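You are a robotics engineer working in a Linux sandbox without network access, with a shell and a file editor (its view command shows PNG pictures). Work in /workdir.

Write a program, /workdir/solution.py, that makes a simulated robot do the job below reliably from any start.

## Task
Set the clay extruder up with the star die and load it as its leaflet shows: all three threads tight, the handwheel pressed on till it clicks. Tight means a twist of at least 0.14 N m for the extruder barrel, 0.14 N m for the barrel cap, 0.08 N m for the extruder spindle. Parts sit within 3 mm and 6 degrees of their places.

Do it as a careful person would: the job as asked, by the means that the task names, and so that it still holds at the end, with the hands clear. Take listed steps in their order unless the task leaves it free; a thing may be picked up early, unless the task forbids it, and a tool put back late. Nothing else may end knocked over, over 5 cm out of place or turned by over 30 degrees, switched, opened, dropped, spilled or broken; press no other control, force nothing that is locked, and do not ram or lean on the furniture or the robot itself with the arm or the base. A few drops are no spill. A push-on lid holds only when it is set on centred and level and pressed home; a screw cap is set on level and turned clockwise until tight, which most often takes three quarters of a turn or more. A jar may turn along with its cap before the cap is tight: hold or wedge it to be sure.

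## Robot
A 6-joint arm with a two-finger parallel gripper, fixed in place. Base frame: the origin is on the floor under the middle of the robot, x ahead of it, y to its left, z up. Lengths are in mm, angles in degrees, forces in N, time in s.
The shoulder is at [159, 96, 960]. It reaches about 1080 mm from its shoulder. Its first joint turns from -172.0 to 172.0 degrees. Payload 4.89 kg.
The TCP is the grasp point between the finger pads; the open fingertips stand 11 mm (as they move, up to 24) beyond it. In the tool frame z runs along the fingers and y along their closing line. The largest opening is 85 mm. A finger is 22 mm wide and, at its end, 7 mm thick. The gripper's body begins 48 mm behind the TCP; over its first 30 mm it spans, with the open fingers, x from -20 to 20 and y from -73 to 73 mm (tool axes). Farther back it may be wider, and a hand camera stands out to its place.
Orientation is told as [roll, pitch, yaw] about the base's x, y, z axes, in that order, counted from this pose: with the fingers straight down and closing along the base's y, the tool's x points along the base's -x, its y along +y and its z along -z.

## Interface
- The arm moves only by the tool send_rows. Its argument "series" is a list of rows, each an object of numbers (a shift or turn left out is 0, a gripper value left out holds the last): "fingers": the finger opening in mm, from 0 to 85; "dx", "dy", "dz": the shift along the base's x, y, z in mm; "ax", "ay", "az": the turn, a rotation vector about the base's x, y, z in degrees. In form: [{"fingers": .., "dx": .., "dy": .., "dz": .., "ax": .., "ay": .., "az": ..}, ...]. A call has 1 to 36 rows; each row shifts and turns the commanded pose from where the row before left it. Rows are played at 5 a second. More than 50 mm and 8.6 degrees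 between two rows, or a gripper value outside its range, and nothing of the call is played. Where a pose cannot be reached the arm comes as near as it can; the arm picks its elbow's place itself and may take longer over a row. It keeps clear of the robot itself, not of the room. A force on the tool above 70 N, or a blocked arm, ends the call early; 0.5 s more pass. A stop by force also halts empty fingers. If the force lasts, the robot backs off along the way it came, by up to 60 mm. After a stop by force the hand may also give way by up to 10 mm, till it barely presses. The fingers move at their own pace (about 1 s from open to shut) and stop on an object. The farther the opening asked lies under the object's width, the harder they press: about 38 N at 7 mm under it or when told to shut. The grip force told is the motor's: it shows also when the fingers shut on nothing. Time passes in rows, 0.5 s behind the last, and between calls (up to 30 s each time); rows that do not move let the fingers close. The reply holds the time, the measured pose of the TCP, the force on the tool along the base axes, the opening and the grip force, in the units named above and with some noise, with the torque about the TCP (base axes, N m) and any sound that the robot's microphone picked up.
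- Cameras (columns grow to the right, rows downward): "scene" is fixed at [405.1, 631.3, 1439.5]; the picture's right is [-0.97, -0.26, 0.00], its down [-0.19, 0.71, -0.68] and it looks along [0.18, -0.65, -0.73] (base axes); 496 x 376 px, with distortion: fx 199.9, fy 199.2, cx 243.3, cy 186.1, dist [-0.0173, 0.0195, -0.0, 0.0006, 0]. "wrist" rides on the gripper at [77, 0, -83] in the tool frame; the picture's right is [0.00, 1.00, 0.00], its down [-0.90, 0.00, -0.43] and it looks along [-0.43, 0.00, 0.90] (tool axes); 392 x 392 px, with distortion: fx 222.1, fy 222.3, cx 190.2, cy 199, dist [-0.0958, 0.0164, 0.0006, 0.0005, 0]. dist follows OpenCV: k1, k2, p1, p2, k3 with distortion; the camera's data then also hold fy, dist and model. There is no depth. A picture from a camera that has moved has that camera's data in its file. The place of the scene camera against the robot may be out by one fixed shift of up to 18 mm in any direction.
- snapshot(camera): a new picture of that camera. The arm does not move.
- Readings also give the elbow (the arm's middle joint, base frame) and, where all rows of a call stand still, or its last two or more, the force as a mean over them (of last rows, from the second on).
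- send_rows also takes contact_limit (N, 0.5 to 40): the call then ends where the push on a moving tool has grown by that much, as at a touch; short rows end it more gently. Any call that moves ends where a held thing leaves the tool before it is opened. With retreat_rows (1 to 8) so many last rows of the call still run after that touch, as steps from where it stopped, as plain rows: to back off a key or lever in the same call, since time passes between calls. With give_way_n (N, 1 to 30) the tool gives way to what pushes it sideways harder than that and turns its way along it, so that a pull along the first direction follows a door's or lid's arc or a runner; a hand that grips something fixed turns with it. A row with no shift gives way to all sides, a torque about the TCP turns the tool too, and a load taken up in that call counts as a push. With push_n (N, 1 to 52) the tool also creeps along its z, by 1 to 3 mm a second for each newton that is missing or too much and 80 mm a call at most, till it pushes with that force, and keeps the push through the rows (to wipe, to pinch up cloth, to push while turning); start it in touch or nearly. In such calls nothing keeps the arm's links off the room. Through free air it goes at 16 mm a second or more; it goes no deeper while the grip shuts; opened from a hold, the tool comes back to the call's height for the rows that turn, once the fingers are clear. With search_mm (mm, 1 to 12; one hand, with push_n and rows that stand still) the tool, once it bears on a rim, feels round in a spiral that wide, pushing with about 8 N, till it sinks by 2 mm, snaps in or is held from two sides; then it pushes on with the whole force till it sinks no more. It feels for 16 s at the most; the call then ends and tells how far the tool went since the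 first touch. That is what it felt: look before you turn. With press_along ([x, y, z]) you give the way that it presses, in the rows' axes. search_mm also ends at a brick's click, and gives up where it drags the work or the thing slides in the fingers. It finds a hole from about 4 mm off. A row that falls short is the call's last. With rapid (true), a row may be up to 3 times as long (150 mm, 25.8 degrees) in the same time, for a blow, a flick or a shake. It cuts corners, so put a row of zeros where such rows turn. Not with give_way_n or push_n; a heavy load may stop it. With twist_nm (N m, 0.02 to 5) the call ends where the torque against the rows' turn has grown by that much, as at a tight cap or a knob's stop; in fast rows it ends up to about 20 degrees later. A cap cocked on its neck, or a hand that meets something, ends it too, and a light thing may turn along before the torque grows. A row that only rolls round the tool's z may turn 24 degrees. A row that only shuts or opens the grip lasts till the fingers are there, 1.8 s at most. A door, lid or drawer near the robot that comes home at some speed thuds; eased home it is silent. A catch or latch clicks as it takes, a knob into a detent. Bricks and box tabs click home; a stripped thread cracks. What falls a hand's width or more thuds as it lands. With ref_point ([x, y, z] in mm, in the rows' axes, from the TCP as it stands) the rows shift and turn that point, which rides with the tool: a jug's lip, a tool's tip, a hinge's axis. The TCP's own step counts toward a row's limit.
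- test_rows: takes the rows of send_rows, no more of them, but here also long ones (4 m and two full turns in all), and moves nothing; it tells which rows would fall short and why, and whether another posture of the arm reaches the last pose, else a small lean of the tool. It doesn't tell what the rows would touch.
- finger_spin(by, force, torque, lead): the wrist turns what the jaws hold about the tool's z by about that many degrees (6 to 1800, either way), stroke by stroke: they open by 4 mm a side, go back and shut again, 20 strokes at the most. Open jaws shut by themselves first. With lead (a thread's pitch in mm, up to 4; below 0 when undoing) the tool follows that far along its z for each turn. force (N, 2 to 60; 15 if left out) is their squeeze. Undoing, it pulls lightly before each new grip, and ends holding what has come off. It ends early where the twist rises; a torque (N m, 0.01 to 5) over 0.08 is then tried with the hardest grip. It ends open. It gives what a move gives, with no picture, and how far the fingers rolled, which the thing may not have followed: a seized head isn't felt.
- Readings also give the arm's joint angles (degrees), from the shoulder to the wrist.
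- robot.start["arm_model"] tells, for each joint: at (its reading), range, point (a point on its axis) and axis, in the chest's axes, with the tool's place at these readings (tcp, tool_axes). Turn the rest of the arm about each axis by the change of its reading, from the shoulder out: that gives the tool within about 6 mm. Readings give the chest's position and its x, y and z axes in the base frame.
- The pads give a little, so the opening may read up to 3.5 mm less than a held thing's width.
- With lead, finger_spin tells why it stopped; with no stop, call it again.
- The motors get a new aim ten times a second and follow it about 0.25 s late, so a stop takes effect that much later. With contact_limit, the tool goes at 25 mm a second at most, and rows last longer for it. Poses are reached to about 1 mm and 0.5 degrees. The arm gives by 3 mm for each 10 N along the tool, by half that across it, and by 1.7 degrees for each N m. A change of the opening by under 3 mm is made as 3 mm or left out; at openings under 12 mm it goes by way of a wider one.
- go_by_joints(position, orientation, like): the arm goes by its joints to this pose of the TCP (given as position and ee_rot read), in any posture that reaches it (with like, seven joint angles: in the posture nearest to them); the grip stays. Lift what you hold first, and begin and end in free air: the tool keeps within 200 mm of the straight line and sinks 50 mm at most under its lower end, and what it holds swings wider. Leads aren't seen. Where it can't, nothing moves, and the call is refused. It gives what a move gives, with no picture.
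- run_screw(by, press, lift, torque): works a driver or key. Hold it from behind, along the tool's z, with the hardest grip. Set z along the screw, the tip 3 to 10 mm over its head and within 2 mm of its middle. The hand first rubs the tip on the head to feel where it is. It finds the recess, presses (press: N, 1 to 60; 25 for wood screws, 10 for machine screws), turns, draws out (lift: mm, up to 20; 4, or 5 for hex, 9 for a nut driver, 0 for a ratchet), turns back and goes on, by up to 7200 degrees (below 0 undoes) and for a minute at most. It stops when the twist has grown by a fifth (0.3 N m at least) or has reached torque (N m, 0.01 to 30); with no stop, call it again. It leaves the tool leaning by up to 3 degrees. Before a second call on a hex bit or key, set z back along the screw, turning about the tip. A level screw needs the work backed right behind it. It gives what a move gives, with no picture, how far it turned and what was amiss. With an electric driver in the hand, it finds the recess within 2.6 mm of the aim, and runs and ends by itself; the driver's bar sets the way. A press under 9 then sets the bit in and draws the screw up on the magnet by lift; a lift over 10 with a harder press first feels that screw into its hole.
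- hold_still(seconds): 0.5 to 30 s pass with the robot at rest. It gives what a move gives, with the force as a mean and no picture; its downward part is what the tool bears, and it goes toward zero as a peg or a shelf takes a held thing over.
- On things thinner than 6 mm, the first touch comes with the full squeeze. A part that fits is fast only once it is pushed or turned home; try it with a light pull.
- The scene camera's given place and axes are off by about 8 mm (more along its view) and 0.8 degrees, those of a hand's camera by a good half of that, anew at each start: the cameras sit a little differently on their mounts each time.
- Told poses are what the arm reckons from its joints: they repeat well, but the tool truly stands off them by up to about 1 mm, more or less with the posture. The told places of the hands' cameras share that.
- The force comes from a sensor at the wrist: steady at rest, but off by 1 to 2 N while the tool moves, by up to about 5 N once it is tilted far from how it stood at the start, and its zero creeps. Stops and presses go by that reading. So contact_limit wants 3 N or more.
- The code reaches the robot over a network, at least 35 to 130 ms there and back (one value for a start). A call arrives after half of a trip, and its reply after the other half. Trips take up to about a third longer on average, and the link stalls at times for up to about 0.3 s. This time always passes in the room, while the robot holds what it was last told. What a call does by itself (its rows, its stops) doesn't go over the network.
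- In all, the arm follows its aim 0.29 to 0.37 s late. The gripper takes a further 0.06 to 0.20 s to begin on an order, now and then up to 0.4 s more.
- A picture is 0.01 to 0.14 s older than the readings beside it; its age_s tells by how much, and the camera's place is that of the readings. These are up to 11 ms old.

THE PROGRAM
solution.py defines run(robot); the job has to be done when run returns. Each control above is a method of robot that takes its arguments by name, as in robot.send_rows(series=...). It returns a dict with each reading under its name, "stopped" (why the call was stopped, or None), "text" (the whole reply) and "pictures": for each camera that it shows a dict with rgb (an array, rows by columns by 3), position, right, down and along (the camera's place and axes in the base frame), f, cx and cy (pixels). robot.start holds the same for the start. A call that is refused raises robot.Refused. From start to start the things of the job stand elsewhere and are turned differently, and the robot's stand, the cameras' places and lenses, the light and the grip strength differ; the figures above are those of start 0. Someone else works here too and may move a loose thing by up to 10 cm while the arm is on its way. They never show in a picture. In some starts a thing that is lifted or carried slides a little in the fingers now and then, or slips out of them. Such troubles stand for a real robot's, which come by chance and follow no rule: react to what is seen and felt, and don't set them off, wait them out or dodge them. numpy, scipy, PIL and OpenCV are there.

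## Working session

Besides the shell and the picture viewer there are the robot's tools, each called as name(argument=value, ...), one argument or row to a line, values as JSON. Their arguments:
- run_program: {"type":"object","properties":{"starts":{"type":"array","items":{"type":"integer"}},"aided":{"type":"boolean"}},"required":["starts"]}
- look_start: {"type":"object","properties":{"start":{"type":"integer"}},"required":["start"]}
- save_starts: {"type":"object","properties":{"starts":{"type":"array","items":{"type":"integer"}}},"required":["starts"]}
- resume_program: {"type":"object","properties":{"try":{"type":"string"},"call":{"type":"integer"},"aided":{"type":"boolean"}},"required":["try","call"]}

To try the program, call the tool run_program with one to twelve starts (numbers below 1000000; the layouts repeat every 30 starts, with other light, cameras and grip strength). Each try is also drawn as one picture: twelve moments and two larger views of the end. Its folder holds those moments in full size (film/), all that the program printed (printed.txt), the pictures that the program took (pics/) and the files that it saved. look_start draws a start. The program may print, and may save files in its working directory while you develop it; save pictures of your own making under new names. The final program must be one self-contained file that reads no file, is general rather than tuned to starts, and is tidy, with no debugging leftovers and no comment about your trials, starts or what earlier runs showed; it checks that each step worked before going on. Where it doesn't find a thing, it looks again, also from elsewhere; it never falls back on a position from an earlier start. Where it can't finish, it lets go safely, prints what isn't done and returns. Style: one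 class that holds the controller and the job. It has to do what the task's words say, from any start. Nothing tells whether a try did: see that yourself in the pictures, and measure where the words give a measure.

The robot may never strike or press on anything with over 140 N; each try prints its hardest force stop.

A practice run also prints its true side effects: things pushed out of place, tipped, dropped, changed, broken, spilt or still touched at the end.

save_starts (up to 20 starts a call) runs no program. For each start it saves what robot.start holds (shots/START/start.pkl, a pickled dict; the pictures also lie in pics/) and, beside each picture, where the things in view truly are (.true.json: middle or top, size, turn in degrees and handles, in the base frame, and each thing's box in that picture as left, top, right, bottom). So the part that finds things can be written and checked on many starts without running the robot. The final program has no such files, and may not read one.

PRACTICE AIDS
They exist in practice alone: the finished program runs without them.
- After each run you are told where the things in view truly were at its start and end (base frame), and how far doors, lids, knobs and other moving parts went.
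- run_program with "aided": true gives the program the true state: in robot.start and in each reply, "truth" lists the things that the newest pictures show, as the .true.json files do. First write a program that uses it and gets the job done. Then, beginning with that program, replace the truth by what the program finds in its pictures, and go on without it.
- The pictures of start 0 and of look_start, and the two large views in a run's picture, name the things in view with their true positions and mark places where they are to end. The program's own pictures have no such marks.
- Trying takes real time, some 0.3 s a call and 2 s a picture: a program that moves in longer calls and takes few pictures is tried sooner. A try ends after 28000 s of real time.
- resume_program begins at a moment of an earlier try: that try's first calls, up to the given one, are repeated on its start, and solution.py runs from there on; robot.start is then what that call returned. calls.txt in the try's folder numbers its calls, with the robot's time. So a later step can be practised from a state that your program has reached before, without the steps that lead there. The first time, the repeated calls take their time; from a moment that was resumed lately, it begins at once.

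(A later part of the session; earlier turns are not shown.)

View /workdir/tmp/a.png

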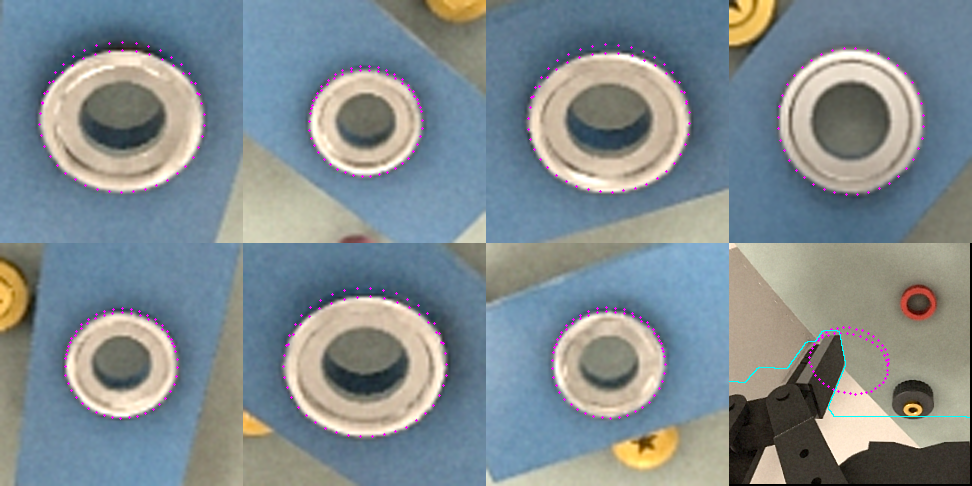

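```bash
cd /workdir; ls; ls src tmp runs; wc -l src/*; cat src/00_head.py
```

```text
pics
runs
shots
solution.py
src
start0
tmp
runs:
002_start1
004_start4
005_start16
006_start1
006_start4
007_start30
007_start32
007_start33
007_start35
007_start38
007_start39
007_start41
007_start46
007_start48
007_start49
007_start50
007_start53

src:
00_head.py
01_vision.py
10_motion.py
dev_base.py
dev_collect.py

tmp:
a.png
b.png
base.py
core_now.py
lay.py
lay2.py
m.py
m1.png
m2.png
mont.py
mounts.pkl
o.py
off.py
t1.py
t2.py
util.py
v.py
z.py
  209 src/00_head.py
  126 src/01_vision.py
  207 src/10_motion.py
   25 src/dev_base.py
   30 src/dev_collect.py
  597 total
"""Assemble and load the clay extruder as its leaflet shows.

Lengths are in mm, angles in degrees.  Poses are 4 x 4 matrices in the base
frame.  A part's own frame has its origin in the middle of its foot and z along
its axis.  The bench frame has its origin on the table under the stand's seat,
x towards the spindle block and y towards the leaflet.
"""
import itertools

import cv2
import numpy as np
from scipy.optimize import least_squares
from scipy.spatial.transform import Rotation

UP = np.array([0.0, 0.0, 1.0])
TABLE_Z = 740.0
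HAND_DOWN = np.diag([-1.0, 1.0, -1.0])

# The arm: foot of the first axis, link lengths and sideways offsets.
ARM_FOOT = np.array([60.0, 0.0, 960.0])
UPPER_ARM, FOREARM, WRIST_SIDE, WRIST_LINK, HAND_LENGTH, ARM_SIDE = 425.0, 392.0, 127.0, 100.0, 242.0, 7.0
JOINT_RANGE = np.array([[-160, 160], [-85, 105], [12, 158], [-55, 260], [25, 155], [-165, 165]])

# The bench, in the bench frame.  Boxes are (x0, x1, y0, y1, height).
STAND_TOP, SEAT_TOP, BLOCK_TOP = 53.0, 57.0, 37.0
BLOCK_AT = np.array([150.0, 10.0])
SIDE_WALL, BACK_WALL, FRONT_EDGE = 296.0, 470.0, -200.0
LEAFLET_X, LEAFLET_FOOT, LEAFLET_TOP, LEAFLET_LEAN = (-170.0, 250.0), 241.0, 265.0, 28.0
BOXES = np.array([
    [-54, 54, -31, 31, STAND_TOP],
    [-78, 78, -11, 11, 11],
    [120, 180, -20, 40, BLOCK_TOP],
    [-425, -235, -8, 238, 25],
    [-555, -297, -82, -38, 30],
    [-600, -257, -157, -113, 12]])

# Each part is a stack of coaxial cylinders (radius, from, to), listed from its foot up.
SHAPES = {
    'die': [(14.0, 0, 10), (8.5, 10, 13)],
    'seal': [(14.0, 0, 9)],
    'barrel': [(23.0, 0, 20), (15.0, 20, 80), (15.5, 80, 90)],
    'pink log': [(10.6, 0, 16)],
    'yellow log': [(10.6, 0, 16)],
    'teal log': [(10.6, 0, 16)],
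    'piston': [(11.0, 0, 14)],
    'cap': [(20.0, 0, 10), (21.0, 10, 15), (9.0, 15, 20)],
    'spindle': [(3.8, 0, 40), (13.0, 40, 53), (3.3, 53, 63)],
    'handwheel': [(12.0, 0, 9), (24.0, 9, 21)],
    'ribbon die': [(14.0, 0, 10), (8.5, 10, 13)],
    'hair die': [(14.0, 0, 10), (8.5, 10, 13)],
    'seat': [(17.0, 0, SEAT_TOP - STAND_TOP)],
}


def unit(v):
    return v / np.linalg.norm(v, axis=-1, keepdims=True)


def turn(vector):
    """Rotation matrix of a rotation vector in degrees."""
    return Rotation.from_rotvec(np.array(vector, float), degrees=True).as_matrix()


def turn_of(matrix):
    return Rotation.from_matrix(matrix).as_rotvec(degrees=True)


def make_pose(position=(0, 0, 0), rotation=np.eye(3)):
    pose = np.eye(4)
    pose[:3, :3], pose[:3, 3] = rotation, position
    return pose


def shifted(pose, shift):
    pose = pose.copy()
    pose[..., :3, 3] += shift
    return pose


def apply(pose, points):
    """Points of a pose's own frame in the frame around it."""
    return np.asarray(points, float) @ np.swapaxes(pose[..., :3, :3], -1, -2) + (
        pose[:3, 3] if pose.ndim == 2 else pose[:, None, :3, 3])


def invert(pose):
    return np.linalg.inv(pose)


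def hand_rotation(yaw, tilt=0.0):
    """Fingers closing level; a positive tilt raises the camera and points them away from it."""
    return turn([0, 0, yaw]) @ turn([0, -tilt, 0]) @ HAND_DOWN


def line(start, goal, step, step_turn=6.0):
    """Poses on the straight way after start, up to goal."""
    shift, swing = goal[:3, 3] - start[:3, 3], turn_of(goal[:3, :3] @ start[:3, :3].T)
    count = int(np.ceil(max(np.linalg.norm(shift) / step, np.linalg.norm(swing) / step_turn, 1e-6)))
    return np.array([make_pose(start[:3, 3] + shift * s, turn(swing * s) @ start[:3, :3])
                     for s in np.arange(1, count + 1) / count])


def ring(radius, height, count=24):
    angle = np.arange(count) * 2 * np.pi / count
    return np.stack([radius * np.cos(angle), radius * np.sin(angle), np.full(count, float(height))], 1)


def tip_reach(opening):
    """How far the fingertips stand beyond the TCP."""
    return np.sqrt(57.0 ** 2 - (opening / 2 - 5.5) ** 2) - 32.4


def hand_spheres(opening):
    """The hand as spheres (x, y, z, radius) in the tool frame."""
    half, tip = opening / 2, tip_reach(opening)
    outline = [(0, 0), (4, 0), (7.5, 0), (13, 7), (0, 8), (13.5, 14), (0, 16), (14, 22), (0, 25), (14, 32)]
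    side = [(x, half + y, tip - z, 0) for x in (-11, -5.5, 0, 5.5, 11) for y, z in outline]
    knuckle = np.array([half + 24, tip - 52])
    crank = np.array([np.interp(opening, [0, 28, 85], [50, 57, 63]), np.interp(opening, [0, 28, 85], [-62, -70, -88])])
    side += [(x, *(knuckle + (crank - knuckle) * s), 10) for x in (-5, 5) for s in (0, 0.33, 0.67, 1)]
    side += [(x, half + 9, tip - 45, 9) for x in (-11, 11)] + [(x, 25, -70, 14) for x in (-7, 7)]
    body = [(0, 0, -63, 16), (80, 0, -99, 22), (55, 0, -117, 9), (-42, 0, -94, 18), (-42, 0, -112, 18)]
    body += [(0, 0, z, 42) for z in (-112, -140, -170, -205)]
    return np.array(side + [(x, -y, z, r) for x, y, z, r in side] + body, float)


def solve_arm(poses):
    """Joint angles for tool poses, whether they can be had, and the arm's links as spheres."""
    x, z = poses[:, :3, 0], poses[:, :3, 2]
    wrist = poses[:, :3, 3] - HAND_LENGTH * z - ARM_FOOT
    offset = (WRIST_SIDE + ARM_SIDE) / np.hypot(wrist[:, 0], wrist[:, 1])
    pan = np.arctan2(wrist[:, 1], wrist[:, 0]) - np.arcsin(np.minimum(offset, 1))
    out = np.stack([np.cos(pan), np.sin(pan), 0 * pan], 1)
    side = np.cross(UP, out)
    lean = np.arctan2(-z[:, 2], (z * out).sum(1))
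    link = out * np.sin(lean)[:, None] + UP * np.cos(lean)[:, None]
    bend = wrist - WRIST_LINK * link
    end = bend - WRIST_SIDE * side
    r, h = (end * out).sum(1), end[:, 2]
    elbow = np.arccos(np.clip((r * r + h * h - UPPER_ARM ** 2 - FOREARM ** 2) / (2 * UPPER_ARM * FOREARM), -1, 1))
    lift = np.arctan2(r, h) - np.arctan2(FOREARM * np.sin(elbow), UPPER_ARM + FOREARM * np.cos(elbow))
    joints = np.degrees(np.stack([
        pan, lift, elbow, lift + elbow + np.pi / 2 - lean, np.arccos(np.clip((z * side).sum(1), -1, 1)),
        np.arctan2((np.cross(x, link) * z).sum(1), -(link * x).sum(1))], 1))
    reachable = ((joints >= JOINT_RANGE[:, 0]) & (joints <= JOINT_RANGE[:, 1])).all(1) & (offset < 0.8)
    top = UPPER_ARM * (out * np.sin(lift)[:, None] + UP * np.cos(lift)[:, None]) + ARM_SIDE * side
    centres = [wrist, wrist - 25 * z, (wrist + bend) / 2, bend, bend - 25 * link, (bend + end) / 2, end, end - 25 * side]
    centres += [end + (top - end) * s for s in (0.2, 0.4, 0.6, 0.8, 1)]
    return joints, reachable, np.stack(centres, 1) + ARM_FOOT


def tool_pose(joints):
    pan, lift, elbow, pitch, swing, roll = np.radians(joints)
    out = np.array([np.cos(pan), np.sin(pan), 0])
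    side, lean = np.cross(UP, out), lift + elbow + np.pi / 2 - pitch
    upper, fore, link, normal = (out * np.sin(a) + UP * np.cos(a) for a in (lift, lift + elbow, lean, lean + np.pi / 2))
    z = normal * np.sin(swing) + side * np.cos(swing)
    x = turn(z * np.degrees(roll)) @ -link
    position = (ARM_FOOT + UPPER_ARM * upper + FOREARM * fore + (WRIST_SIDE + ARM_SIDE) * side
                + WRIST_LINK * link + HAND_LENGTH * z)
    return make_pose(position, np.stack([x, np.cross(z, x), z], 1))


def project(view, points):
    """Pixels of points; those out of the lens's field come back far off the picture."""
    local = (np.asarray(points, float) - view['pose'][:3, 3]) @ view['pose'][:3, :3]
    x, y = np.moveaxis(local[..., :2] / np.maximum(local[..., 2:], 1e-3), -1, 0)
    k1, k2, p1, p2, k3 = view['dist']
    r2 = np.minimum(x * x + y * y, 3.0)
    scale = 1 + r2 * (k1 + r2 * (k2 + r2 * k3))
    bent = np.stack([x * scale + 2 * p1 * x * y + p2 * (r2 + 2 * x * x),
                     y * scale + 2 * p2 * x * y + p1 * (r2 + 2 * y * y)], -1)
    return np.where((r2 < 3.0)[..., None], bent * np.diag(view['K'])[:2] + view['K'][:2, 2], -1e4)


def on_plane(view, pixels, z):
    """Where the rays through pixels meet the level z."""
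    flat = cv2.undistortPoints(np.array(pixels, float).reshape(-1, 1, 2), view['K'], view['dist']).reshape(-1, 2)
    rays = np.c_[flat, np.ones(len(flat))] @ view['pose'][:3, :3].T
    eye = view['pose'][:3, 3]
    return eye + rays * (z - eye[2]) / np.minimum(rays[:, 2:], -1e-3)


def sample(image, pixels):
    """Nearest values of a map at pixels, zero outside it."""
    column, row = np.moveaxis(np.round(pixels).astype(int), -1, 0)
    inside = (column >= 0) & (row >= 0) & (column < image.shape[1]) & (row < image.shape[0])
    return image[row * inside, column * inside] * inside


def grid(xs, ys, z):
    return np.array([(x, y, z) for x in xs for y in ys], float)


def camera_pose(picture):
    axes = np.stack([picture['right'], picture['down'], picture['along']], 1)
    return make_pose(picture['position'], Rotation.from_matrix(axes).as_matrix())


def read_picture(picture, pose):
    """A picture with its lens, its camera's pose and its logarithmic colours."""
    rgb = np.asarray(picture['rgb'], np.float32)
    log = np.log(cv2.GaussianBlur(rgb, (0, 0), 0.7) + 3)
    return {'rgb': rgb, 'pose': pose, 'dist': np.array(picture.get('dist', np.zeros(5)), float),
            'K': np.array([[picture['f'], 0, picture['cx']],
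                           [0, picture.get('fy', picture['f']), picture['cy']], [0, 0, 1]], float),
            'red': log[..., 0] - log[..., 1], 'blue': log[..., 2] - log[..., 1], 'light': log.mean(2)}
```

```bash
cd /workdir; cat src/01_vision.py; cat src/10_motion.py
```

```text
# Radius of the opening in the top of a part; what shows through it is left out of a fit.
OPENINGS = {'seat': 14.0, 'seal': 10.5, 'die': 6.0, 'cap': 4.5, 'barrel': 12.5, 'ribbon die': 7.0, 'hair die': 7.0}


def box_corners(xs, ys, zs):
    return np.array(list(itertools.product(xs, ys, zs)), float)


def draw_hulls(view, solids, margin):
    """Mask of what convex solids, each given by its points, cover in a picture."""
    mask = np.zeros(view['light'].shape, np.uint8)
    for points in solids:
        pixels = project(view, points)
        pixels = pixels[pixels[:, 0] > -1e3]
        if len(pixels) > 2:
            cv2.fillConvexPoly(mask, cv2.convexHull(np.round(pixels * 8).astype(np.int32)), 1, shift=3)
    return cv2.dilate(mask, cv2.getStructuringElement(cv2.MORPH_ELLIPSE, (2 * margin + 1,) * 2)) > 0


def hand_mask(view, margin=2):
    half, tip = view['opening'] / 2, tip_reach(view['opening'])
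    solids = [box_corners((-19, 19), (-40, 40), (-47, -70))]
    for sign in (-1, 1):
        pad = box_corners((-11, 11), (half, half + 7.5), (tip, tip - 38))
        back = box_corners((-8, 8), (half + 4, half + 14.5), (tip - 6, tip - 38))
        joint = box_corners((-19, 19), (half + 0.5, half + 17), (tip - 38, tip - 48))
        link = np.vstack([joint, box_corners((-19, 19), (6, 20), (-66,))])
        crank = np.vstack([box_corners((-14, 14), (half + 10, half + 34), (tip - 41,)), box_corners((-14, 14), (50, 73), (-70,))])
        solids += [solid * [1, sign, 1] for solid in (pad, back, link, crank)]
    return draw_hulls(view, [apply(view['tool'], solid) for solid in solids], margin)


def hull_distance(corners, pixels):
    """Signed distance of pixels from the convex hull of corners, positive outside."""
    hull = corners[cv2.convexHull(corners.astype(np.float32), returnPoints=False)[:, 0]]
    edges = np.roll(hull, -1, 0) - hull
    normals = np.c_[edges[:, 1], -edges[:, 0]] / (np.linalg.norm(edges, axis=1, keepdims=True) + 1e-9)
    return (pixels @ normals.T - (hull * normals).sum(1)).max(1)


def faces(view, shape, pose):
    """The sides and visible ends of a shape from back to front, as (cylinder, ring heights)."""
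    eye = apply(invert(pose), view['pose'][:3, 3])[2]
    found = []
    for index in np.argsort([-max(h0 - eye, eye - h1) for _, h0, h1 in shape], kind='stable'):
        _, h0, h1 = shape[index]
        found.append((index, (h0, h1)))
        if not h0 - 1 < eye < h1 + 1:
            found.append((index, (h1 if eye > h1 else h0,)))
    return found


def face_distances(view, shape, pose, face_list, pixels):
    return np.array([hull_distance(project(view, apply(pose, np.vstack([ring(shape[index][0] * 1.003, h, 32) for h in heights]))), pixels)
                     for index, heights in face_list])


def coverage(distances, softness):
    """How much of each pixel each face takes, the background first."""
    shares, left = [], np.ones(distances.shape[1])
    for cover in 0.5 - 0.5 * np.tanh(distances[::-1] * 0.85 / softness):
        shares.append(cover * left)
        left = left * (1 - cover)
    return np.array([left] + shares[::-1])


def fit_shape(view, name, place, count, hidden, stages=(2.5, 1.4, 0.9)):
    """Fit a part's faces to a picture.  place maps count numbers (about mm, from zero) to its pose.

    Each face and the background get a smooth colour of their own, so neither
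    light nor colour cast need be known.  Returns the pose and the numbers with
    their information matrix, or None where too little of the part shows.
    """
    shape, numbers, information = SHAPES[name], np.zeros(count), None
    for softness in stages:
        pose = place(numbers)
        corners = project(view, apply(pose, np.vstack([ring(r, h) for r, *ends in shape for h in ends])))
        band = 2.5 * softness + 1
        low, high = np.maximum(corners.min(0) - band, 1).astype(int), np.minimum(corners.max(0) + band + 1, np.array(hidden.shape[::-1]) - 1).astype(int)
        if corners.min() < -1e3 or (high - low).min() < 6:
            return None
        pixels = np.mgrid[low[0]:high[0], low[1]:high[1]].reshape(2, -1).T
        face_list = faces(view, shape, pose)
        distances = face_distances(view, shape, pose, face_list, pixels)
        use = coverage(distances, band / 1.6).max(0) < 0.94
        wanted = use.sum()
        use &= ~hidden[pixels[:, 1], pixels[:, 0]]
        if use.sum() < max(0.3 * wanted, 40):
            return None
        if name in OPENINGS and face_list[-1][1] == (shape[-1][2],):
            use &= hull_distance(project(view, apply(pose, ring(OPENINGS[name], shape[-1][2]))), pixels) > 0.5
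        pixels = pixels[use][::1 + use.sum() // 2500]
        extra_blur = np.sqrt(max(softness ** 2 - 0.8, 0.05))
        colours = cv2.GaussianBlur(view['rgb'], (0, 0), extra_blur)[pixels[:, 1], pixels[:, 0]].astype(float)
        spread = (pixels - pixels.mean(0)) / pixels.std(0).mean()
        smooth = np.c_[np.ones(len(pixels)), spread, spread[:, 0] * spread[:, 1], spread[:, 0] ** 2 - spread[:, 1] ** 2]

        def design(values):
            shares = coverage(face_distances(view, shape, place(values), face_list, pixels), softness)
            return (shares.T[:, :, None] * smooth[:, None, :]).reshape(len(pixels), -1)

        stiffness = np.diag(np.tile([0.02, 1, 1, 3, 3], len(face_list) + 1))
        weight = np.ones((len(pixels), 1))
        for _ in range(8):
            basis = design(numbers)
            solver = np.linalg.solve(basis.T @ (basis * weight) + stiffness, (basis * weight).T)
            paint = solver @ colours
            residual = colours - basis @ paint
            whiten = np.linalg.inv(np.linalg.cholesky(residual.T @ (residual * weight) / weight.sum() + 0.1 * np.eye(3))).T
            residual = residual @ whiten
            weight = 1 / (1 + (residual ** 2).sum(1, keepdims=True) / 9)
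            slopes = [(design(numbers + 0.05 * step) - basis) @ paint @ whiten / 0.05 for step in np.eye(count)]
            slopes = np.array([((slope - basis @ (solver @ slope)) * np.sqrt(weight)).ravel() for slope in slopes])
            information = slopes @ slopes.T + 0.5 * np.eye(count)
            step = np.linalg.solve(information, slopes @ (residual * np.sqrt(weight)).ravel())
            numbers = numbers + 1.3 * step / max(1, np.abs(step).max() / (1.5 * softness))
            if np.abs(step).max() < 0.02 * softness:
                break
    return {'pose': place(numbers), 'numbers': numbers, 'information': information}


def slide(pose):
    """For fit_shape: a pose free to shift in x, y and, with a third number, z."""
    return lambda numbers: shifted(pose, np.r_[numbers, 0][:3])


class ExtruderJob:
    """The controller and the job."""

    def __init__(self, robot):
        self.robot = robot
        self.state = robot.start
        self.aim = self.tool
        self.opening = float(self.state['width'])
        self.mount = invert(self.tool) @ camera_pose(robot.start['pictures']['wrist'])
        self.lens = read_picture(robot.start['pictures']['wrist'], np.eye(4))
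        self.bench = None
        self.loose = {}
        self.stack_top = SEAT_TOP
        self.held = None

    # ---- The room as obstacles

    def room_distance(self, points, without=None):
        """Distance of points from the furniture, the assembly and the loose things, the table aside."""
        x, y, z = np.moveaxis(apply(invert(self.bench), points), -1, 0)
        lean = np.radians(LEAFLET_LEAN)
        leaflet = np.maximum.reduce([(LEAFLET_FOOT - y) * np.cos(lean) + z * np.sin(lean),
                                     LEAFLET_X[0] - x, x - LEAFLET_X[1], z - LEAFLET_TOP])
        nearest = np.minimum.reduce([SIDE_WALL - x, BACK_WALL - y, leaflet - 3])
        if without != 'stack':
            nearest = np.minimum(nearest, np.maximum(np.hypot(x, y) - 28, z - self.stack_top))
        low = z < 160
        x, y, z, points = x[low], y[low], z[low], points[low]
        near = [np.maximum.reduce([x0 - x, x - x1, y0 - y, y - y1, z - top]) for x0, x1, y0, y1, top in BOXES]
        for name, pose in self.loose.items():
            if name != without:
                local = apply(invert(pose), points)
                off_axis, along = np.hypot(local[:, 0], local[:, 1]), local[:, 2]
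                spare = 3 if name == 'handwheel' else 0
                near += [np.maximum.reduce([off_axis - r - spare, h0 - along, along - h1]) for r, h0, h1 in SHAPES[name]]
        nearest[low] = np.minimum(nearest[low], np.minimum.reduce(near))
        return nearest

    def clearance(self, poses, opening, load=None, without=None):
        """Room around hand, arm and load (name, pose in the tool) at each pose; negative where it can't be had."""
        poses = np.reshape(poses, (-1, 4, 4))
        _, reachable, links = solve_arm(poses)
        room = np.full(len(poses), -100.0)
        if not reachable.any():
            return room
        spheres = hand_spheres(opening)
        hand = apply(poses[reachable], spheres[:, :3])
        pedestal = np.hypot(*np.moveaxis(hand[..., :2] - ARM_FOOT[:2], -1, 0)) - 150
        above_table = 4 * (hand[..., 2] - spheres[:, 3] - TABLE_Z)
        gaps = [np.minimum(self.room_distance(hand, without), pedestal) - spheres[:, 3], above_table,
                self.room_distance(links[reachable], without) - 55]
        if load:
            skin = np.vstack([ring(r, h, 10) for r, h0, h1 in SHAPES[load[0]]
                              for h in np.linspace(h0, h1, 2 + int(h1 - h0) // 15)])
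            gaps.append(self.room_distance(apply(poses[reachable] @ load[1], skin), without) + 3)
        room[reachable] = np.hstack(gaps).min(1)
        return room

    def in_sight(self, eyes, points, without=None):
        """For each eye, the share of points that nothing in the room hides from it."""
        points = np.reshape(points, (1, -1, 1, 3))
        rays = points + unit(np.reshape(eyes, (-1, 1, 1, 3)) - points) * np.arange(4, 150, 7.0)[:, None]
        return (self.room_distance(rays, without).min(2) > 0).mean(1)

    # ---- Moving

    @property
    def tool(self):
        rotation = Rotation.from_euler('xyz', self.state['ee_rot'], degrees=True).as_matrix()
        return make_pose(self.state['position'], rotation @ HAND_DOWN)

    def send(self, rows, **options):
        """Play rows; returns why they were stopped, or None."""
        self.state = self.robot.send_rows(series=rows, **options)
        if self.state['stopped'] and 'left the tool' in self.state['stopped']:
            self.held = None
        return self.state['stopped']

    def follow(self, poses, rest=1, **options):
        """Go through poses, a row each; returns why the move was stopped, or None."""
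        poses = list(poses) + [poses[-1]] * rest
        for first in range(0, len(poses), 36):
            rows = []
            for pose in poses[first:first + 36]:
                step = np.r_[pose[:3, 3] - self.aim[:3, 3], turn_of(pose[:3, :3] @ self.aim[:3, :3].T)]
                rows.append(dict(zip(('dx', 'dy', 'dz', 'ax', 'ay', 'az'), np.round(step, 4).tolist())))
                self.aim = pose
            stopped = self.send(rows, **options)
            if stopped:
                self.aim = self.tool
                return stopped
        return None

    def move(self, goal, step=12.0, **options):
        return self.follow(line(self.aim, goal, step), **options)

    def set_fingers(self, opening):
        self.opening = float(np.clip(opening, 0, 85))
        self.send([{'fingers': self.opening}])

    def raised(self, pose, level):
        """The pose lifted to a level, drawn in towards the arm as far as its reach demands."""
        inward = unit((ARM_FOOT - pose[:3, 3]) * [1, 1, 0])
        for pull in range(0, 200, 10):
            high = shifted(pose, UP * max(level - pose[2, 3], 0) + inward * pull)
            if solve_arm(high[None])[1][0]:
                return high
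        return pose

    @staticmethod
    def swing(start, goal, step):
        """Poses between two others, evenly by the joints, easing in and out."""
        first, last = solve_arm(np.array([start, goal]))[0]
        rough = np.array([tool_pose(first + (last - first) * s) for s in np.linspace(0, 1, 9)])
        length = np.linalg.norm(np.diff(rough[:, :3, 3], axis=0), axis=1).max()
        angle = np.linalg.norm(turn_of(rough[1:, :3, :3] @ rough[:-1, :3, :3].transpose(0, 2, 1)), axis=1).max()
        count = int(np.ceil(8 * 1.25 * max(length / step, angle / 8.0, 1e-3)))
        share = np.arange(1, count + 1) / count
        share = (share + share * share * (3 - 2 * share)) / 2
        return np.array([tool_pose(first + (last - first) * s) for s in share])

    def route(self, goal, step):
        """The lowest free way to a pose: up, across (if need be, round by the front of the stand) and down."""
        start, width = self.aim, float(self.state['width'])
        ends = self.clearance([start, goal], width, self.held)
        front = apply(self.bench, [-60, -120, 0])
        for level, detour in itertools.product(TABLE_Z + np.arange(50, 420, 25), (False, True)):
            stations = [self.raised(start, level), self.raised(goal, level)]
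            if detour:
                joints = solve_arm(np.array(stations))[0].mean(0)
                facing = np.degrees(np.arctan2(front[1], front[0] - ARM_FOOT[0])) - 12
                stations.insert(1, make_pose([*front[:2], level], hand_rotation(facing - joints[5])))
            legs = list(zip(stations, stations[1:]))
            across = np.vstack([self.swing(a, b, 15.0) for a, b in legs])
            if self.clearance(across, width, self.held).min() < min(14, *self.clearance(
                    [stations[0], stations[-1]], width, self.held).clip(6, None) - 1):
                continue
            if self.held and (across @ self.held[1])[:, 2, 3].min() < TABLE_Z + 20:
                continue
            rise, sink = line(start, stations[0], 6.0), line(stations[-1], goal, 6.0)
            if all(self.clearance(way, width, self.held).min() > min(end, 3) - 1.5 for way, end in zip((rise, sink), ends)):
                return np.vstack([line(start, stations[0], 20.0), *[self.swing(a, b, step) for a, b in legs],
                                  line(stations[-1], goal, 20.0)])
        raise RuntimeError('no free way for the arm')

    def travel(self, goal):
        """Go to a pose through free air."""
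        stopped = self.follow(self.route(goal, 30.0 if self.held else 42.0), rest=2)
        if stopped:
            raise RuntimeError(stopped)
        error = invert(goal) @ self.tool
        if np.linalg.norm(error[:3, 3]) > 2 or np.linalg.norm(turn_of(error[:3, :3])) > 1.5:
            self.aim = self.tool
            self.move(goal)

    # ---- Looking

    def look(self, camera='wrist'):
        picture = self.robot.snapshot(camera=camera)['pictures'][camera]
        if camera == 'scene':
            return read_picture(picture, camera_pose(picture))
        view = read_picture(picture, self.tool @ self.mount)
        view['tool'], view['opening'] = self.tool, float(self.state['width'])
        return view

    def viewpoints(self, target, distance, yaws, tilts, slope=-0.15):
        """Tool poses that have a target at that distance, a little above the picture's middle."""
        offset = apply(self.mount, unit(np.array([0, slope, 1.0])) * distance)
        rotations = [hand_rotation(yaw, tilt) for tilt in tilts for yaw in yaws]
        return np.array([make_pose(target - rotation @ offset, rotation) for rotation in rotations])

    def turn_cost(self, poses):
        return np.abs(solve_arm(poses)[0][:, 5] - solve_arm(self.aim[None])[0][0, 5])

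    def look_at(self, target, distance):
        """Take a picture of a point from as steeply above it as the arm allows."""
        tilts = np.array([-20, -10, 0, 10, 20, 30])
        poses = self.viewpoints(target, distance, range(0, 360, 15), tilts)
        cost = np.repeat(tilts, 24) * 2 + 0.2 * self.turn_cost(poses) + 0.2 * np.abs(solve_arm(poses)[0][:, 5])
        cost += 1000 * np.maximum(30 - self.clearance(poses, self.opening, self.held), 0)
        self.travel(poses[cost.argmin()])
        return self.look()

    @staticmethod
    def match_bench(view):
        """Best match (score, pose) of stand, spindle block and tray in a picture."""
        red, blue = view['red'], view['blue']
        paint = (blue > 0.15) & (red < -0.25)
        wood = (red > 0.22) & (red < 0.8) & (blue < -0.22) & (blue > -0.95)
        rows, columns = np.nonzero(paint)
        if not len(rows):
            return 0.0, None
        spots = on_plane(view, np.c_[columns, rows], TABLE_Z + STAND_TOP)[:, :2]
        spots = spots[np.abs(np.linalg.norm(spots, axis=1) - 700) < 400]
        spots = np.unique(np.round(spots / 8), axis=0) * 8
        marks = [(grid(np.linspace(-47, 47, 6), np.linspace(-24, 24, 4), STAND_TOP), paint, 1.0),
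                 (grid((128, 150, 172), (-12, 10, 32), BLOCK_TOP), wood, 0.6),
                 (grid(np.linspace(-410, -250, 4), np.linspace(10, 220, 4), 5), wood, 0.5)]
        best = 0.0, None
        for yaw in range(0, 360 if len(spots) else 0, 4):
            poses = np.array([make_pose([*spot, TABLE_Z], np.eye(3)) for spot in spots])
            poses[:, :3, :3] = turn([0, 0, yaw])
            score = sum(weight * sample(mask, project(view, apply(poses, points))).mean(1) for points, mask, weight in marks)
            if score.max() > best[0]:
                best = score.max(), poses[score.argmax()]
        return best
```

```bash
cd /workdir; cat src/dev_base.py; cat src/dev_collect.py; cat tmp/off.py; cat tmp/t2.py; cat tmp/v.py; cat tmp/m.py
```

```text
import pickle, time
NAMES={'star die':'die','nylon seal':'seal','pink clay log':'pink log','yellow clay log':'yellow log','teal clay log':'teal log','white piston':'piston','extruder barrel':'barrel','barrel cap':'cap','extruder spindle':'spindle','red handwheel':'handwheel','ribbon die':'ribbon die','hair die':'hair die'}
def true_pose(t):
    R=turn([0,0,t['yaw']])@turn([0,t['tilt'],0])
    return make_pose(np.array(t['centre'])+[0,0,0]-R[:,2]*t['size'][2]/2,R)
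class Dev(ExtruderJob):
    n=0; tag=''; truth=None
    def note(s,r):
        if s.truth is None: s.truth={}
        for t in r.get('truth',[]): s.truth[t['name']]=t
    def show(s,tag=''):
        l=s.state
        print('  ',tag,'t',l['time_s'],'p',l['position'],'e',l['ee_rot'],'F',l['force'],'T',l['torque'],'w',l['width'],'g',l['grip_force'],'stop',l['stopped'], '| '+' '.join(x for x in l['text'].split('\n') if x.split(':')[0] not in ('time_s','position','ee_rot','force','torque','width','grip_force','joint angles','elbow','chest position','chest axes',"joints allow a turn about the tool's z of") and x!=l['stopped']))
    def look(s,camera='wrist'):
        r=s.robot.snapshot(camera=camera); s.note(r)
        class Fake:
            def snapshot(_,camera): return r
        real=s.robot; s.robot=Fake()
        try: v=super().look(camera)
        finally: s.robot=real
        s.n+=1
        pickle.dump(dict(pic=r['pictures'][camera],camera=camera,tool=s.tool,width=s.state['width'],truth=r.get('truth'),tag=s.tag,bench=s.bench,mount=s.mount,held=s.held,loose=dict(s.loose),stack=s.stack_top),open(f'v{s.n:03d}.pkl','wb'))
        return v
def run(robot):
    j=Dev(robot); j.note(robot.start)
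    pic=robot.start['pictures']['scene']
    sc,j.bench=j.match_bench(read_picture(pic,camera_pose(pic))); print(sc,j.bench[:3,3])
    j.tag='first'; v=j.look_at(apply(j.bench,[40,0,53]),330); j.show()
    print(solve_arm(j.tool[None])[0],j.state['joint angles'])
    sc,b=j.match_bench(v); print(sc,b[:3,3],turn_of(b[:3,:3]))
    t=j.truth['spindle block']; R=turn([0,0,t['yaw']]); j.bench=make_pose(np.array([*t['centre'][:2],740])-R@[150,10,0],R); print(j.bench[:3,3])
    j.tag='survey'
    for p in ([-110,-110,0],[160,-110,0],[150,120,0],[-110,120,0]):
        j.look_at(apply(j.bench,p),300)
    j.loose={NAMES[k]:true_pose(t) for k,t in j.truth.items() if k in NAMES}
    seat=apply(j.bench,[0,0,57]); pan=solve_arm(make_pose(seat,HAND_DOWN)[None])[0][0,0]
    j.tag='calib'
    for roll,h,tilt,dx in ((-150,35,0,0),(-90,110,0,0),(-30,35,0,0),(0,60,-22,30),(30,110,0,0),(90,35,0,0),(150,110,0,0)):
        R=hand_rotation(pan-roll,tilt); P=make_pose(seat+UP*h-R[:,0]*dx,R)
        if j.clearance(P,85)[0]<5: print('skip',roll); continue
        j.travel(P); print(np.round((invert(P)@j.tool)[:3,3],1)); j.look()
    for name in ['die','seal','pink log','yellow log','teal log','piston','cap','handwheel','barrel','spindle']:
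        if name not in j.loose: print('no',name); continue
        c=apply(j.loose[name],[0,0,SHAPES[name][-1][2]/2])
        tilts=np.array([0,10,-10,20,-20,30,40]); yaws=range(0,360,15)
        Rs=[hand_rotation(y,t) for t in tilts for y in yaws]
        P=np.array([make_pose(c-R[:,2]*70,R) for R in Rs])
        cost=np.repeat(abs(tilts),24)*5+0.2*j.turn_cost(P)+1000*np.maximum(8-j.clearance(P,85),0)
        cost+=300*(1-j.in_sight((P@j.mount)[:,:3,3],c+ring(12,0,6),name))
        if cost.min()>999: print('cannot',name); continue
        j.tag=name
        try: j.travel(P[cost.argmin()]); j.look()
        except RuntimeError as e: print(name,e); j.show()
import sys,glob,pickle,cv2,numpy as np,os,types
SRC=sorted(glob.glob('/workdir/src/[0-9]*.py'))
S=types.ModuleType('S');exec(compile(''.join(open(f).read() for f in SRC)+open('/workdir/src/dev_base.py').read(),'core','exec'),S.__dict__)
open('/workdir/tmp/core_now.py','w').write(''.join(open(f).read() for f in SRC))
from m import mont
def job(run):
    d=pickle.load(open(sorted(glob.glob(f'/workdir/runs/{run}/v*.pkl'))[0],'rb'))
    st=pickle.load(open('/workdir/shots/0/start.pkl','rb'))
    class R: start=st
    j=S.ExtruderJob(R);j.mount=d['mount'];j.lens=S.read_picture(d['pic'],np.eye(4));return j
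def views(run): return [pickle.load(open(f,'rb')) for f in sorted(glob.glob(f'/workdir/runs/{run}/v*.pkl'))]
def view(j,d):
    v=S.read_picture(d['pic'],d['tool']@j.mount);v['tool']=d['tool'];v['opening']=d['width'];return v
from off import *
import time
from scipy.optimize import least_squares
runs=[os.path.basename(r) for r in sorted(glob.glob('/workdir/runs/00[67]_*'))]
def overlay(v,name,pose,w=45,sc=4,hidden=None):
    shape=S.SHAPES[name]
    c=S.project(v,S.apply(pose,[0,0,shape[-1][2]/2])).round()
    rgb=v['rgb'].copy()
    im=cv2.getRectSubPix(np.ascontiguousarray(rgb[:,:,::-1]),(2*w+1,2*w+1),(float(c[0]),float(c[1])))
    im=cv2.resize((255*(im/max(np.percentile(im,99.5),90)).clip(0,1)**.8).astype(np.uint8),None,fx=sc,fy=sc,interpolation=cv2.INTER_CUBIC)
    for i,hs in S.faces(v,shape,pose):
        px=S.project(v,S.apply(pose,np.vstack([S.ring(shape[i][0],h,40) for h in hs])))
        for p in cv2.convexHull(((px-c+w+.5)*sc-.5).astype(np.float32))[:,0]: cv2.circle(im,(int(round(p[0])),int(round(p[1]))),1,(255,0,255),-1)
    if hidden is not None:
        m=cv2.resize(cv2.getRectSubPix(hidden.astype(np.float32),(2*w+1,2*w+1),(float(c[0]),float(c[1]))),None,fx=sc,fy=sc,interpolation=cv2.INTER_NEAREST)>.5
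        im[m^(cv2.erode(m.astype(np.uint8),np.ones((3,3)))>0)]=(255,255,0)
    return im
def ring_guess(v,near):
    # brightest blue-free blob inside blue
    best=None
    G=S.grid(np.arange(-14,14.1,1),np.arange(-14,14.1,1),0)+near
    f=v['red']-v['blue']
    a=S.sample(f,S.project(v,G[:,None]+S.ring(15,0,16))).mean(1)-S.sample(f,S.project(v,G[:,None]+S.ring(23,-4,16))).mean(1)
    return G[a.argmax()]
if __name__=='__main__':
  ims=[];OUT={}
  for r in runs:
    j=job(r);D=[d for d in views(r) if d['tag']=='calib'];b=D[0]['bench'];obs=[]
    t=time.time()
    for d in D:
        v=view(j,d);g=ring_guess(v,S.apply(b,[0,0,57]))
        f=S.fit_shape(v,'seat',S.slide(S.make_pose(g-[0,0,4])),3,S.hand_mask(v,8))
        top=S.apply(f['pose'],[0,0,4]);obs.append((d['tool'],S.project(v,top),np.linalg.norm(top-v['pose'][:3,3])))
        if r==runs[0]: ims.append(overlay(v,'seat',f['pose'],40,3))
    def res(x):
        m=j.mount@S.make_pose(x[:3],S.turn(x[3:6]));o=[]
        for T,px,dist in obs:
            v=dict(j.lens,pose=T@m);o+=list(S.project(v,x[6:9])-px)
        return np.r_[o,x[:3]/5*.15,x[3:6]/.5*.15]
    s=least_squares(res,np.r_[np.zeros(6),S.apply(b,[0,0,57])]);x=s.x
    m=j.mount@S.make_pose(x[:3],S.turn(x[3:6]))
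    print(r,x[:6].round(2),S.apply(S.invert(b),x[6:]).round(2),'rms',np.sqrt((s.fun[:-6]**2).mean()).round(2),'scale',np.round([dist/np.linalg.norm((T@m)[:3,3]-x[6:]) for T,px,dist in obs],3),round(time.time()-t,1))
    OUT[r]=m
  pickle.dump(OUT,open('mounts.pkl','wb'))
  j=job(runs[0]);j.mount=OUT[runs[0]]
  v=view(j,views(runs[0])[13]);ims.append(overlay(v,'seat',S.make_pose(S.apply(v['tool'],[10,-30,-10])),120,1,S.hand_mask(v)))
  mont(ims,4,'a.png')
import sys,glob,pickle,cv2,numpy as np
from m import mont
# v.py run scale cols idx...
run=sys.argv[1];sc=float(sys.argv[2]);cols=int(sys.argv[3]);ims=[]
fs=sorted(glob.glob(f'/workdir/runs/{run}/v*.pkl')) if len(sys.argv)==4 else [f'/workdir/runs/{run}/v{int(i):03d}.pkl' for i in sys.argv[4:]]
for f in fs:
    d=pickle.load(open(f,'rb'))
    im=cv2.resize((255*(d['pic']['rgb'][:,:,::-1]/255.)**.8).astype(np.uint8),None,fx=sc,fy=sc,interpolation=cv2.INTER_AREA if sc<1 else cv2.INTER_CUBIC)
    cv2.putText(im,f[-7:-4]+' '+d['tag'],(5,15),0,0.5,(0,0,255),2);ims.append(im)
mont(ims,cols,'/workdir/tmp/a.png')
import sys,pickle,cv2,numpy as np,os
def mont(ims,cols,out):
    h=max(i.shape[0] for i in ims);w=max(i.shape[1] for i in ims)
    rows=(len(ims)+cols-1)//cols
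    M=np.zeros((h*rows,w*cols,3),np.uint8)
    for k,i in enumerate(ims): M[k//cols*h:k//cols*h+i.shape[0],k%cols*w:k%cols*w+i.shape[1]]=i
    cv2.imwrite(out,M)
if __name__=='__main__':
    d=sys.argv[1];sc=float(sys.argv[2]);cols=int(sys.argv[3]);ims=[]
    for n in sys.argv[4:]:
        p=pickle.load(open(f'{d}/{n}.pkl','rb'))
        im=cv2.resize(p['rgb'][:,:,::-1],None,fx=sc,fy=sc,interpolation=cv2.INTER_CUBIC)
        cv2.putText(im,n,(5,20),0,0.6,(0,0,255),2);ims.append(im)
    mont(ims,cols,'/workdir/tmp/a.png')
```

```bash
cd /workdir/tmp; python3 v.py 007_start30 1.0 4 1 2 3 4 5 6 7 8 13 14 21 22; cat ../shots/0/pics/*scene*.true.json | head -c 5000
```

```text
{"time_s": 0.0, "things": [{"name": "star die", "centre": [530.0, 135.0, 746.0], "size": [28.0, 28.0, 13.0], "yaw": 60.0, "tilt": 0, "foot_top_z": [740.0, 753.0], "box": [243, 206, 250, 212]}, {"name": "nylon seal", "centre": [760.0, 329.0, 744.0], "size": [28.0, 28.0, 9.0], "yaw": 124.0, "tilt": 0, "foot_top_z": [740.0, 749.0], "box": [171, 234, 179, 241]}, {"name": "pink clay log", "centre": [687.0, 229.0, 748.0], "size": [21.0, 21.0, 16.0], "yaw": 117.0, "tilt": 0, "foot_top_z": [740.0, 756.0], "box": [200, 216, 206, 222]}, {"name": "yellow clay log", "centre": [626.0, 260.0, 748.0], "size": [21.0, 21.0, 16.0], "yaw": -90.0, "tilt": 0, "foot_top_z": [740.0, 756.0], "box": [212, 226, 217, 232]}, {"name": "teal clay log", "centre": [731.0, 199.0, 748.0], "size": [21.0, 21.0, 16.0], "yaw": -142.0, "tilt": 0, "foot_top_z": [740.0, 756.0], "box": [193, 208, 199, 214]}, {"name": "white piston", "centre": [962.0, 121.0, 747.0], "size": [22.0, 22.0, 14.0], "yaw": -86.0, "tilt": 0, "foot_top_z": [740.0, 754.0], "box": [153, 185, 159, 190]}, {"name": "extruder barrel", "centre": [818.0, 141.0, 760.0], "size":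 [46.0, 46.0, 90.0], "yaw": -94.0, "tilt": 96, "foot_top_z": [733.0, 788.0], "box": [172, 186, 191, 205]}, {"name": "barrel cap", "centre": [558.0, 240.0, 750.0], "size": [42.0, 42.0, 20.0], "yaw": 177.0, "tilt": 0, "foot_top_z": [740.0, 760.0], "box": [227, 223, 238, 235]}, {"name": "extruder spindle", "centre": [619.0, 60.0, 753.0], "size": [26.0, 26.0, 63.0], "yaw": 103.0, "tilt": 90, "foot_top_z": [740.0, 766.0], "box": [229, 185, 234, 197]}, {"name": "red handwheel", "centre": [909.0, 75.0, 750.0], "size": [54.0, 48.0, 21.0], "yaw": 156.0, "tilt": 0, "foot_top_z": [740.0, 761.0], "box": [166, 177, 177, 186]}]}
```

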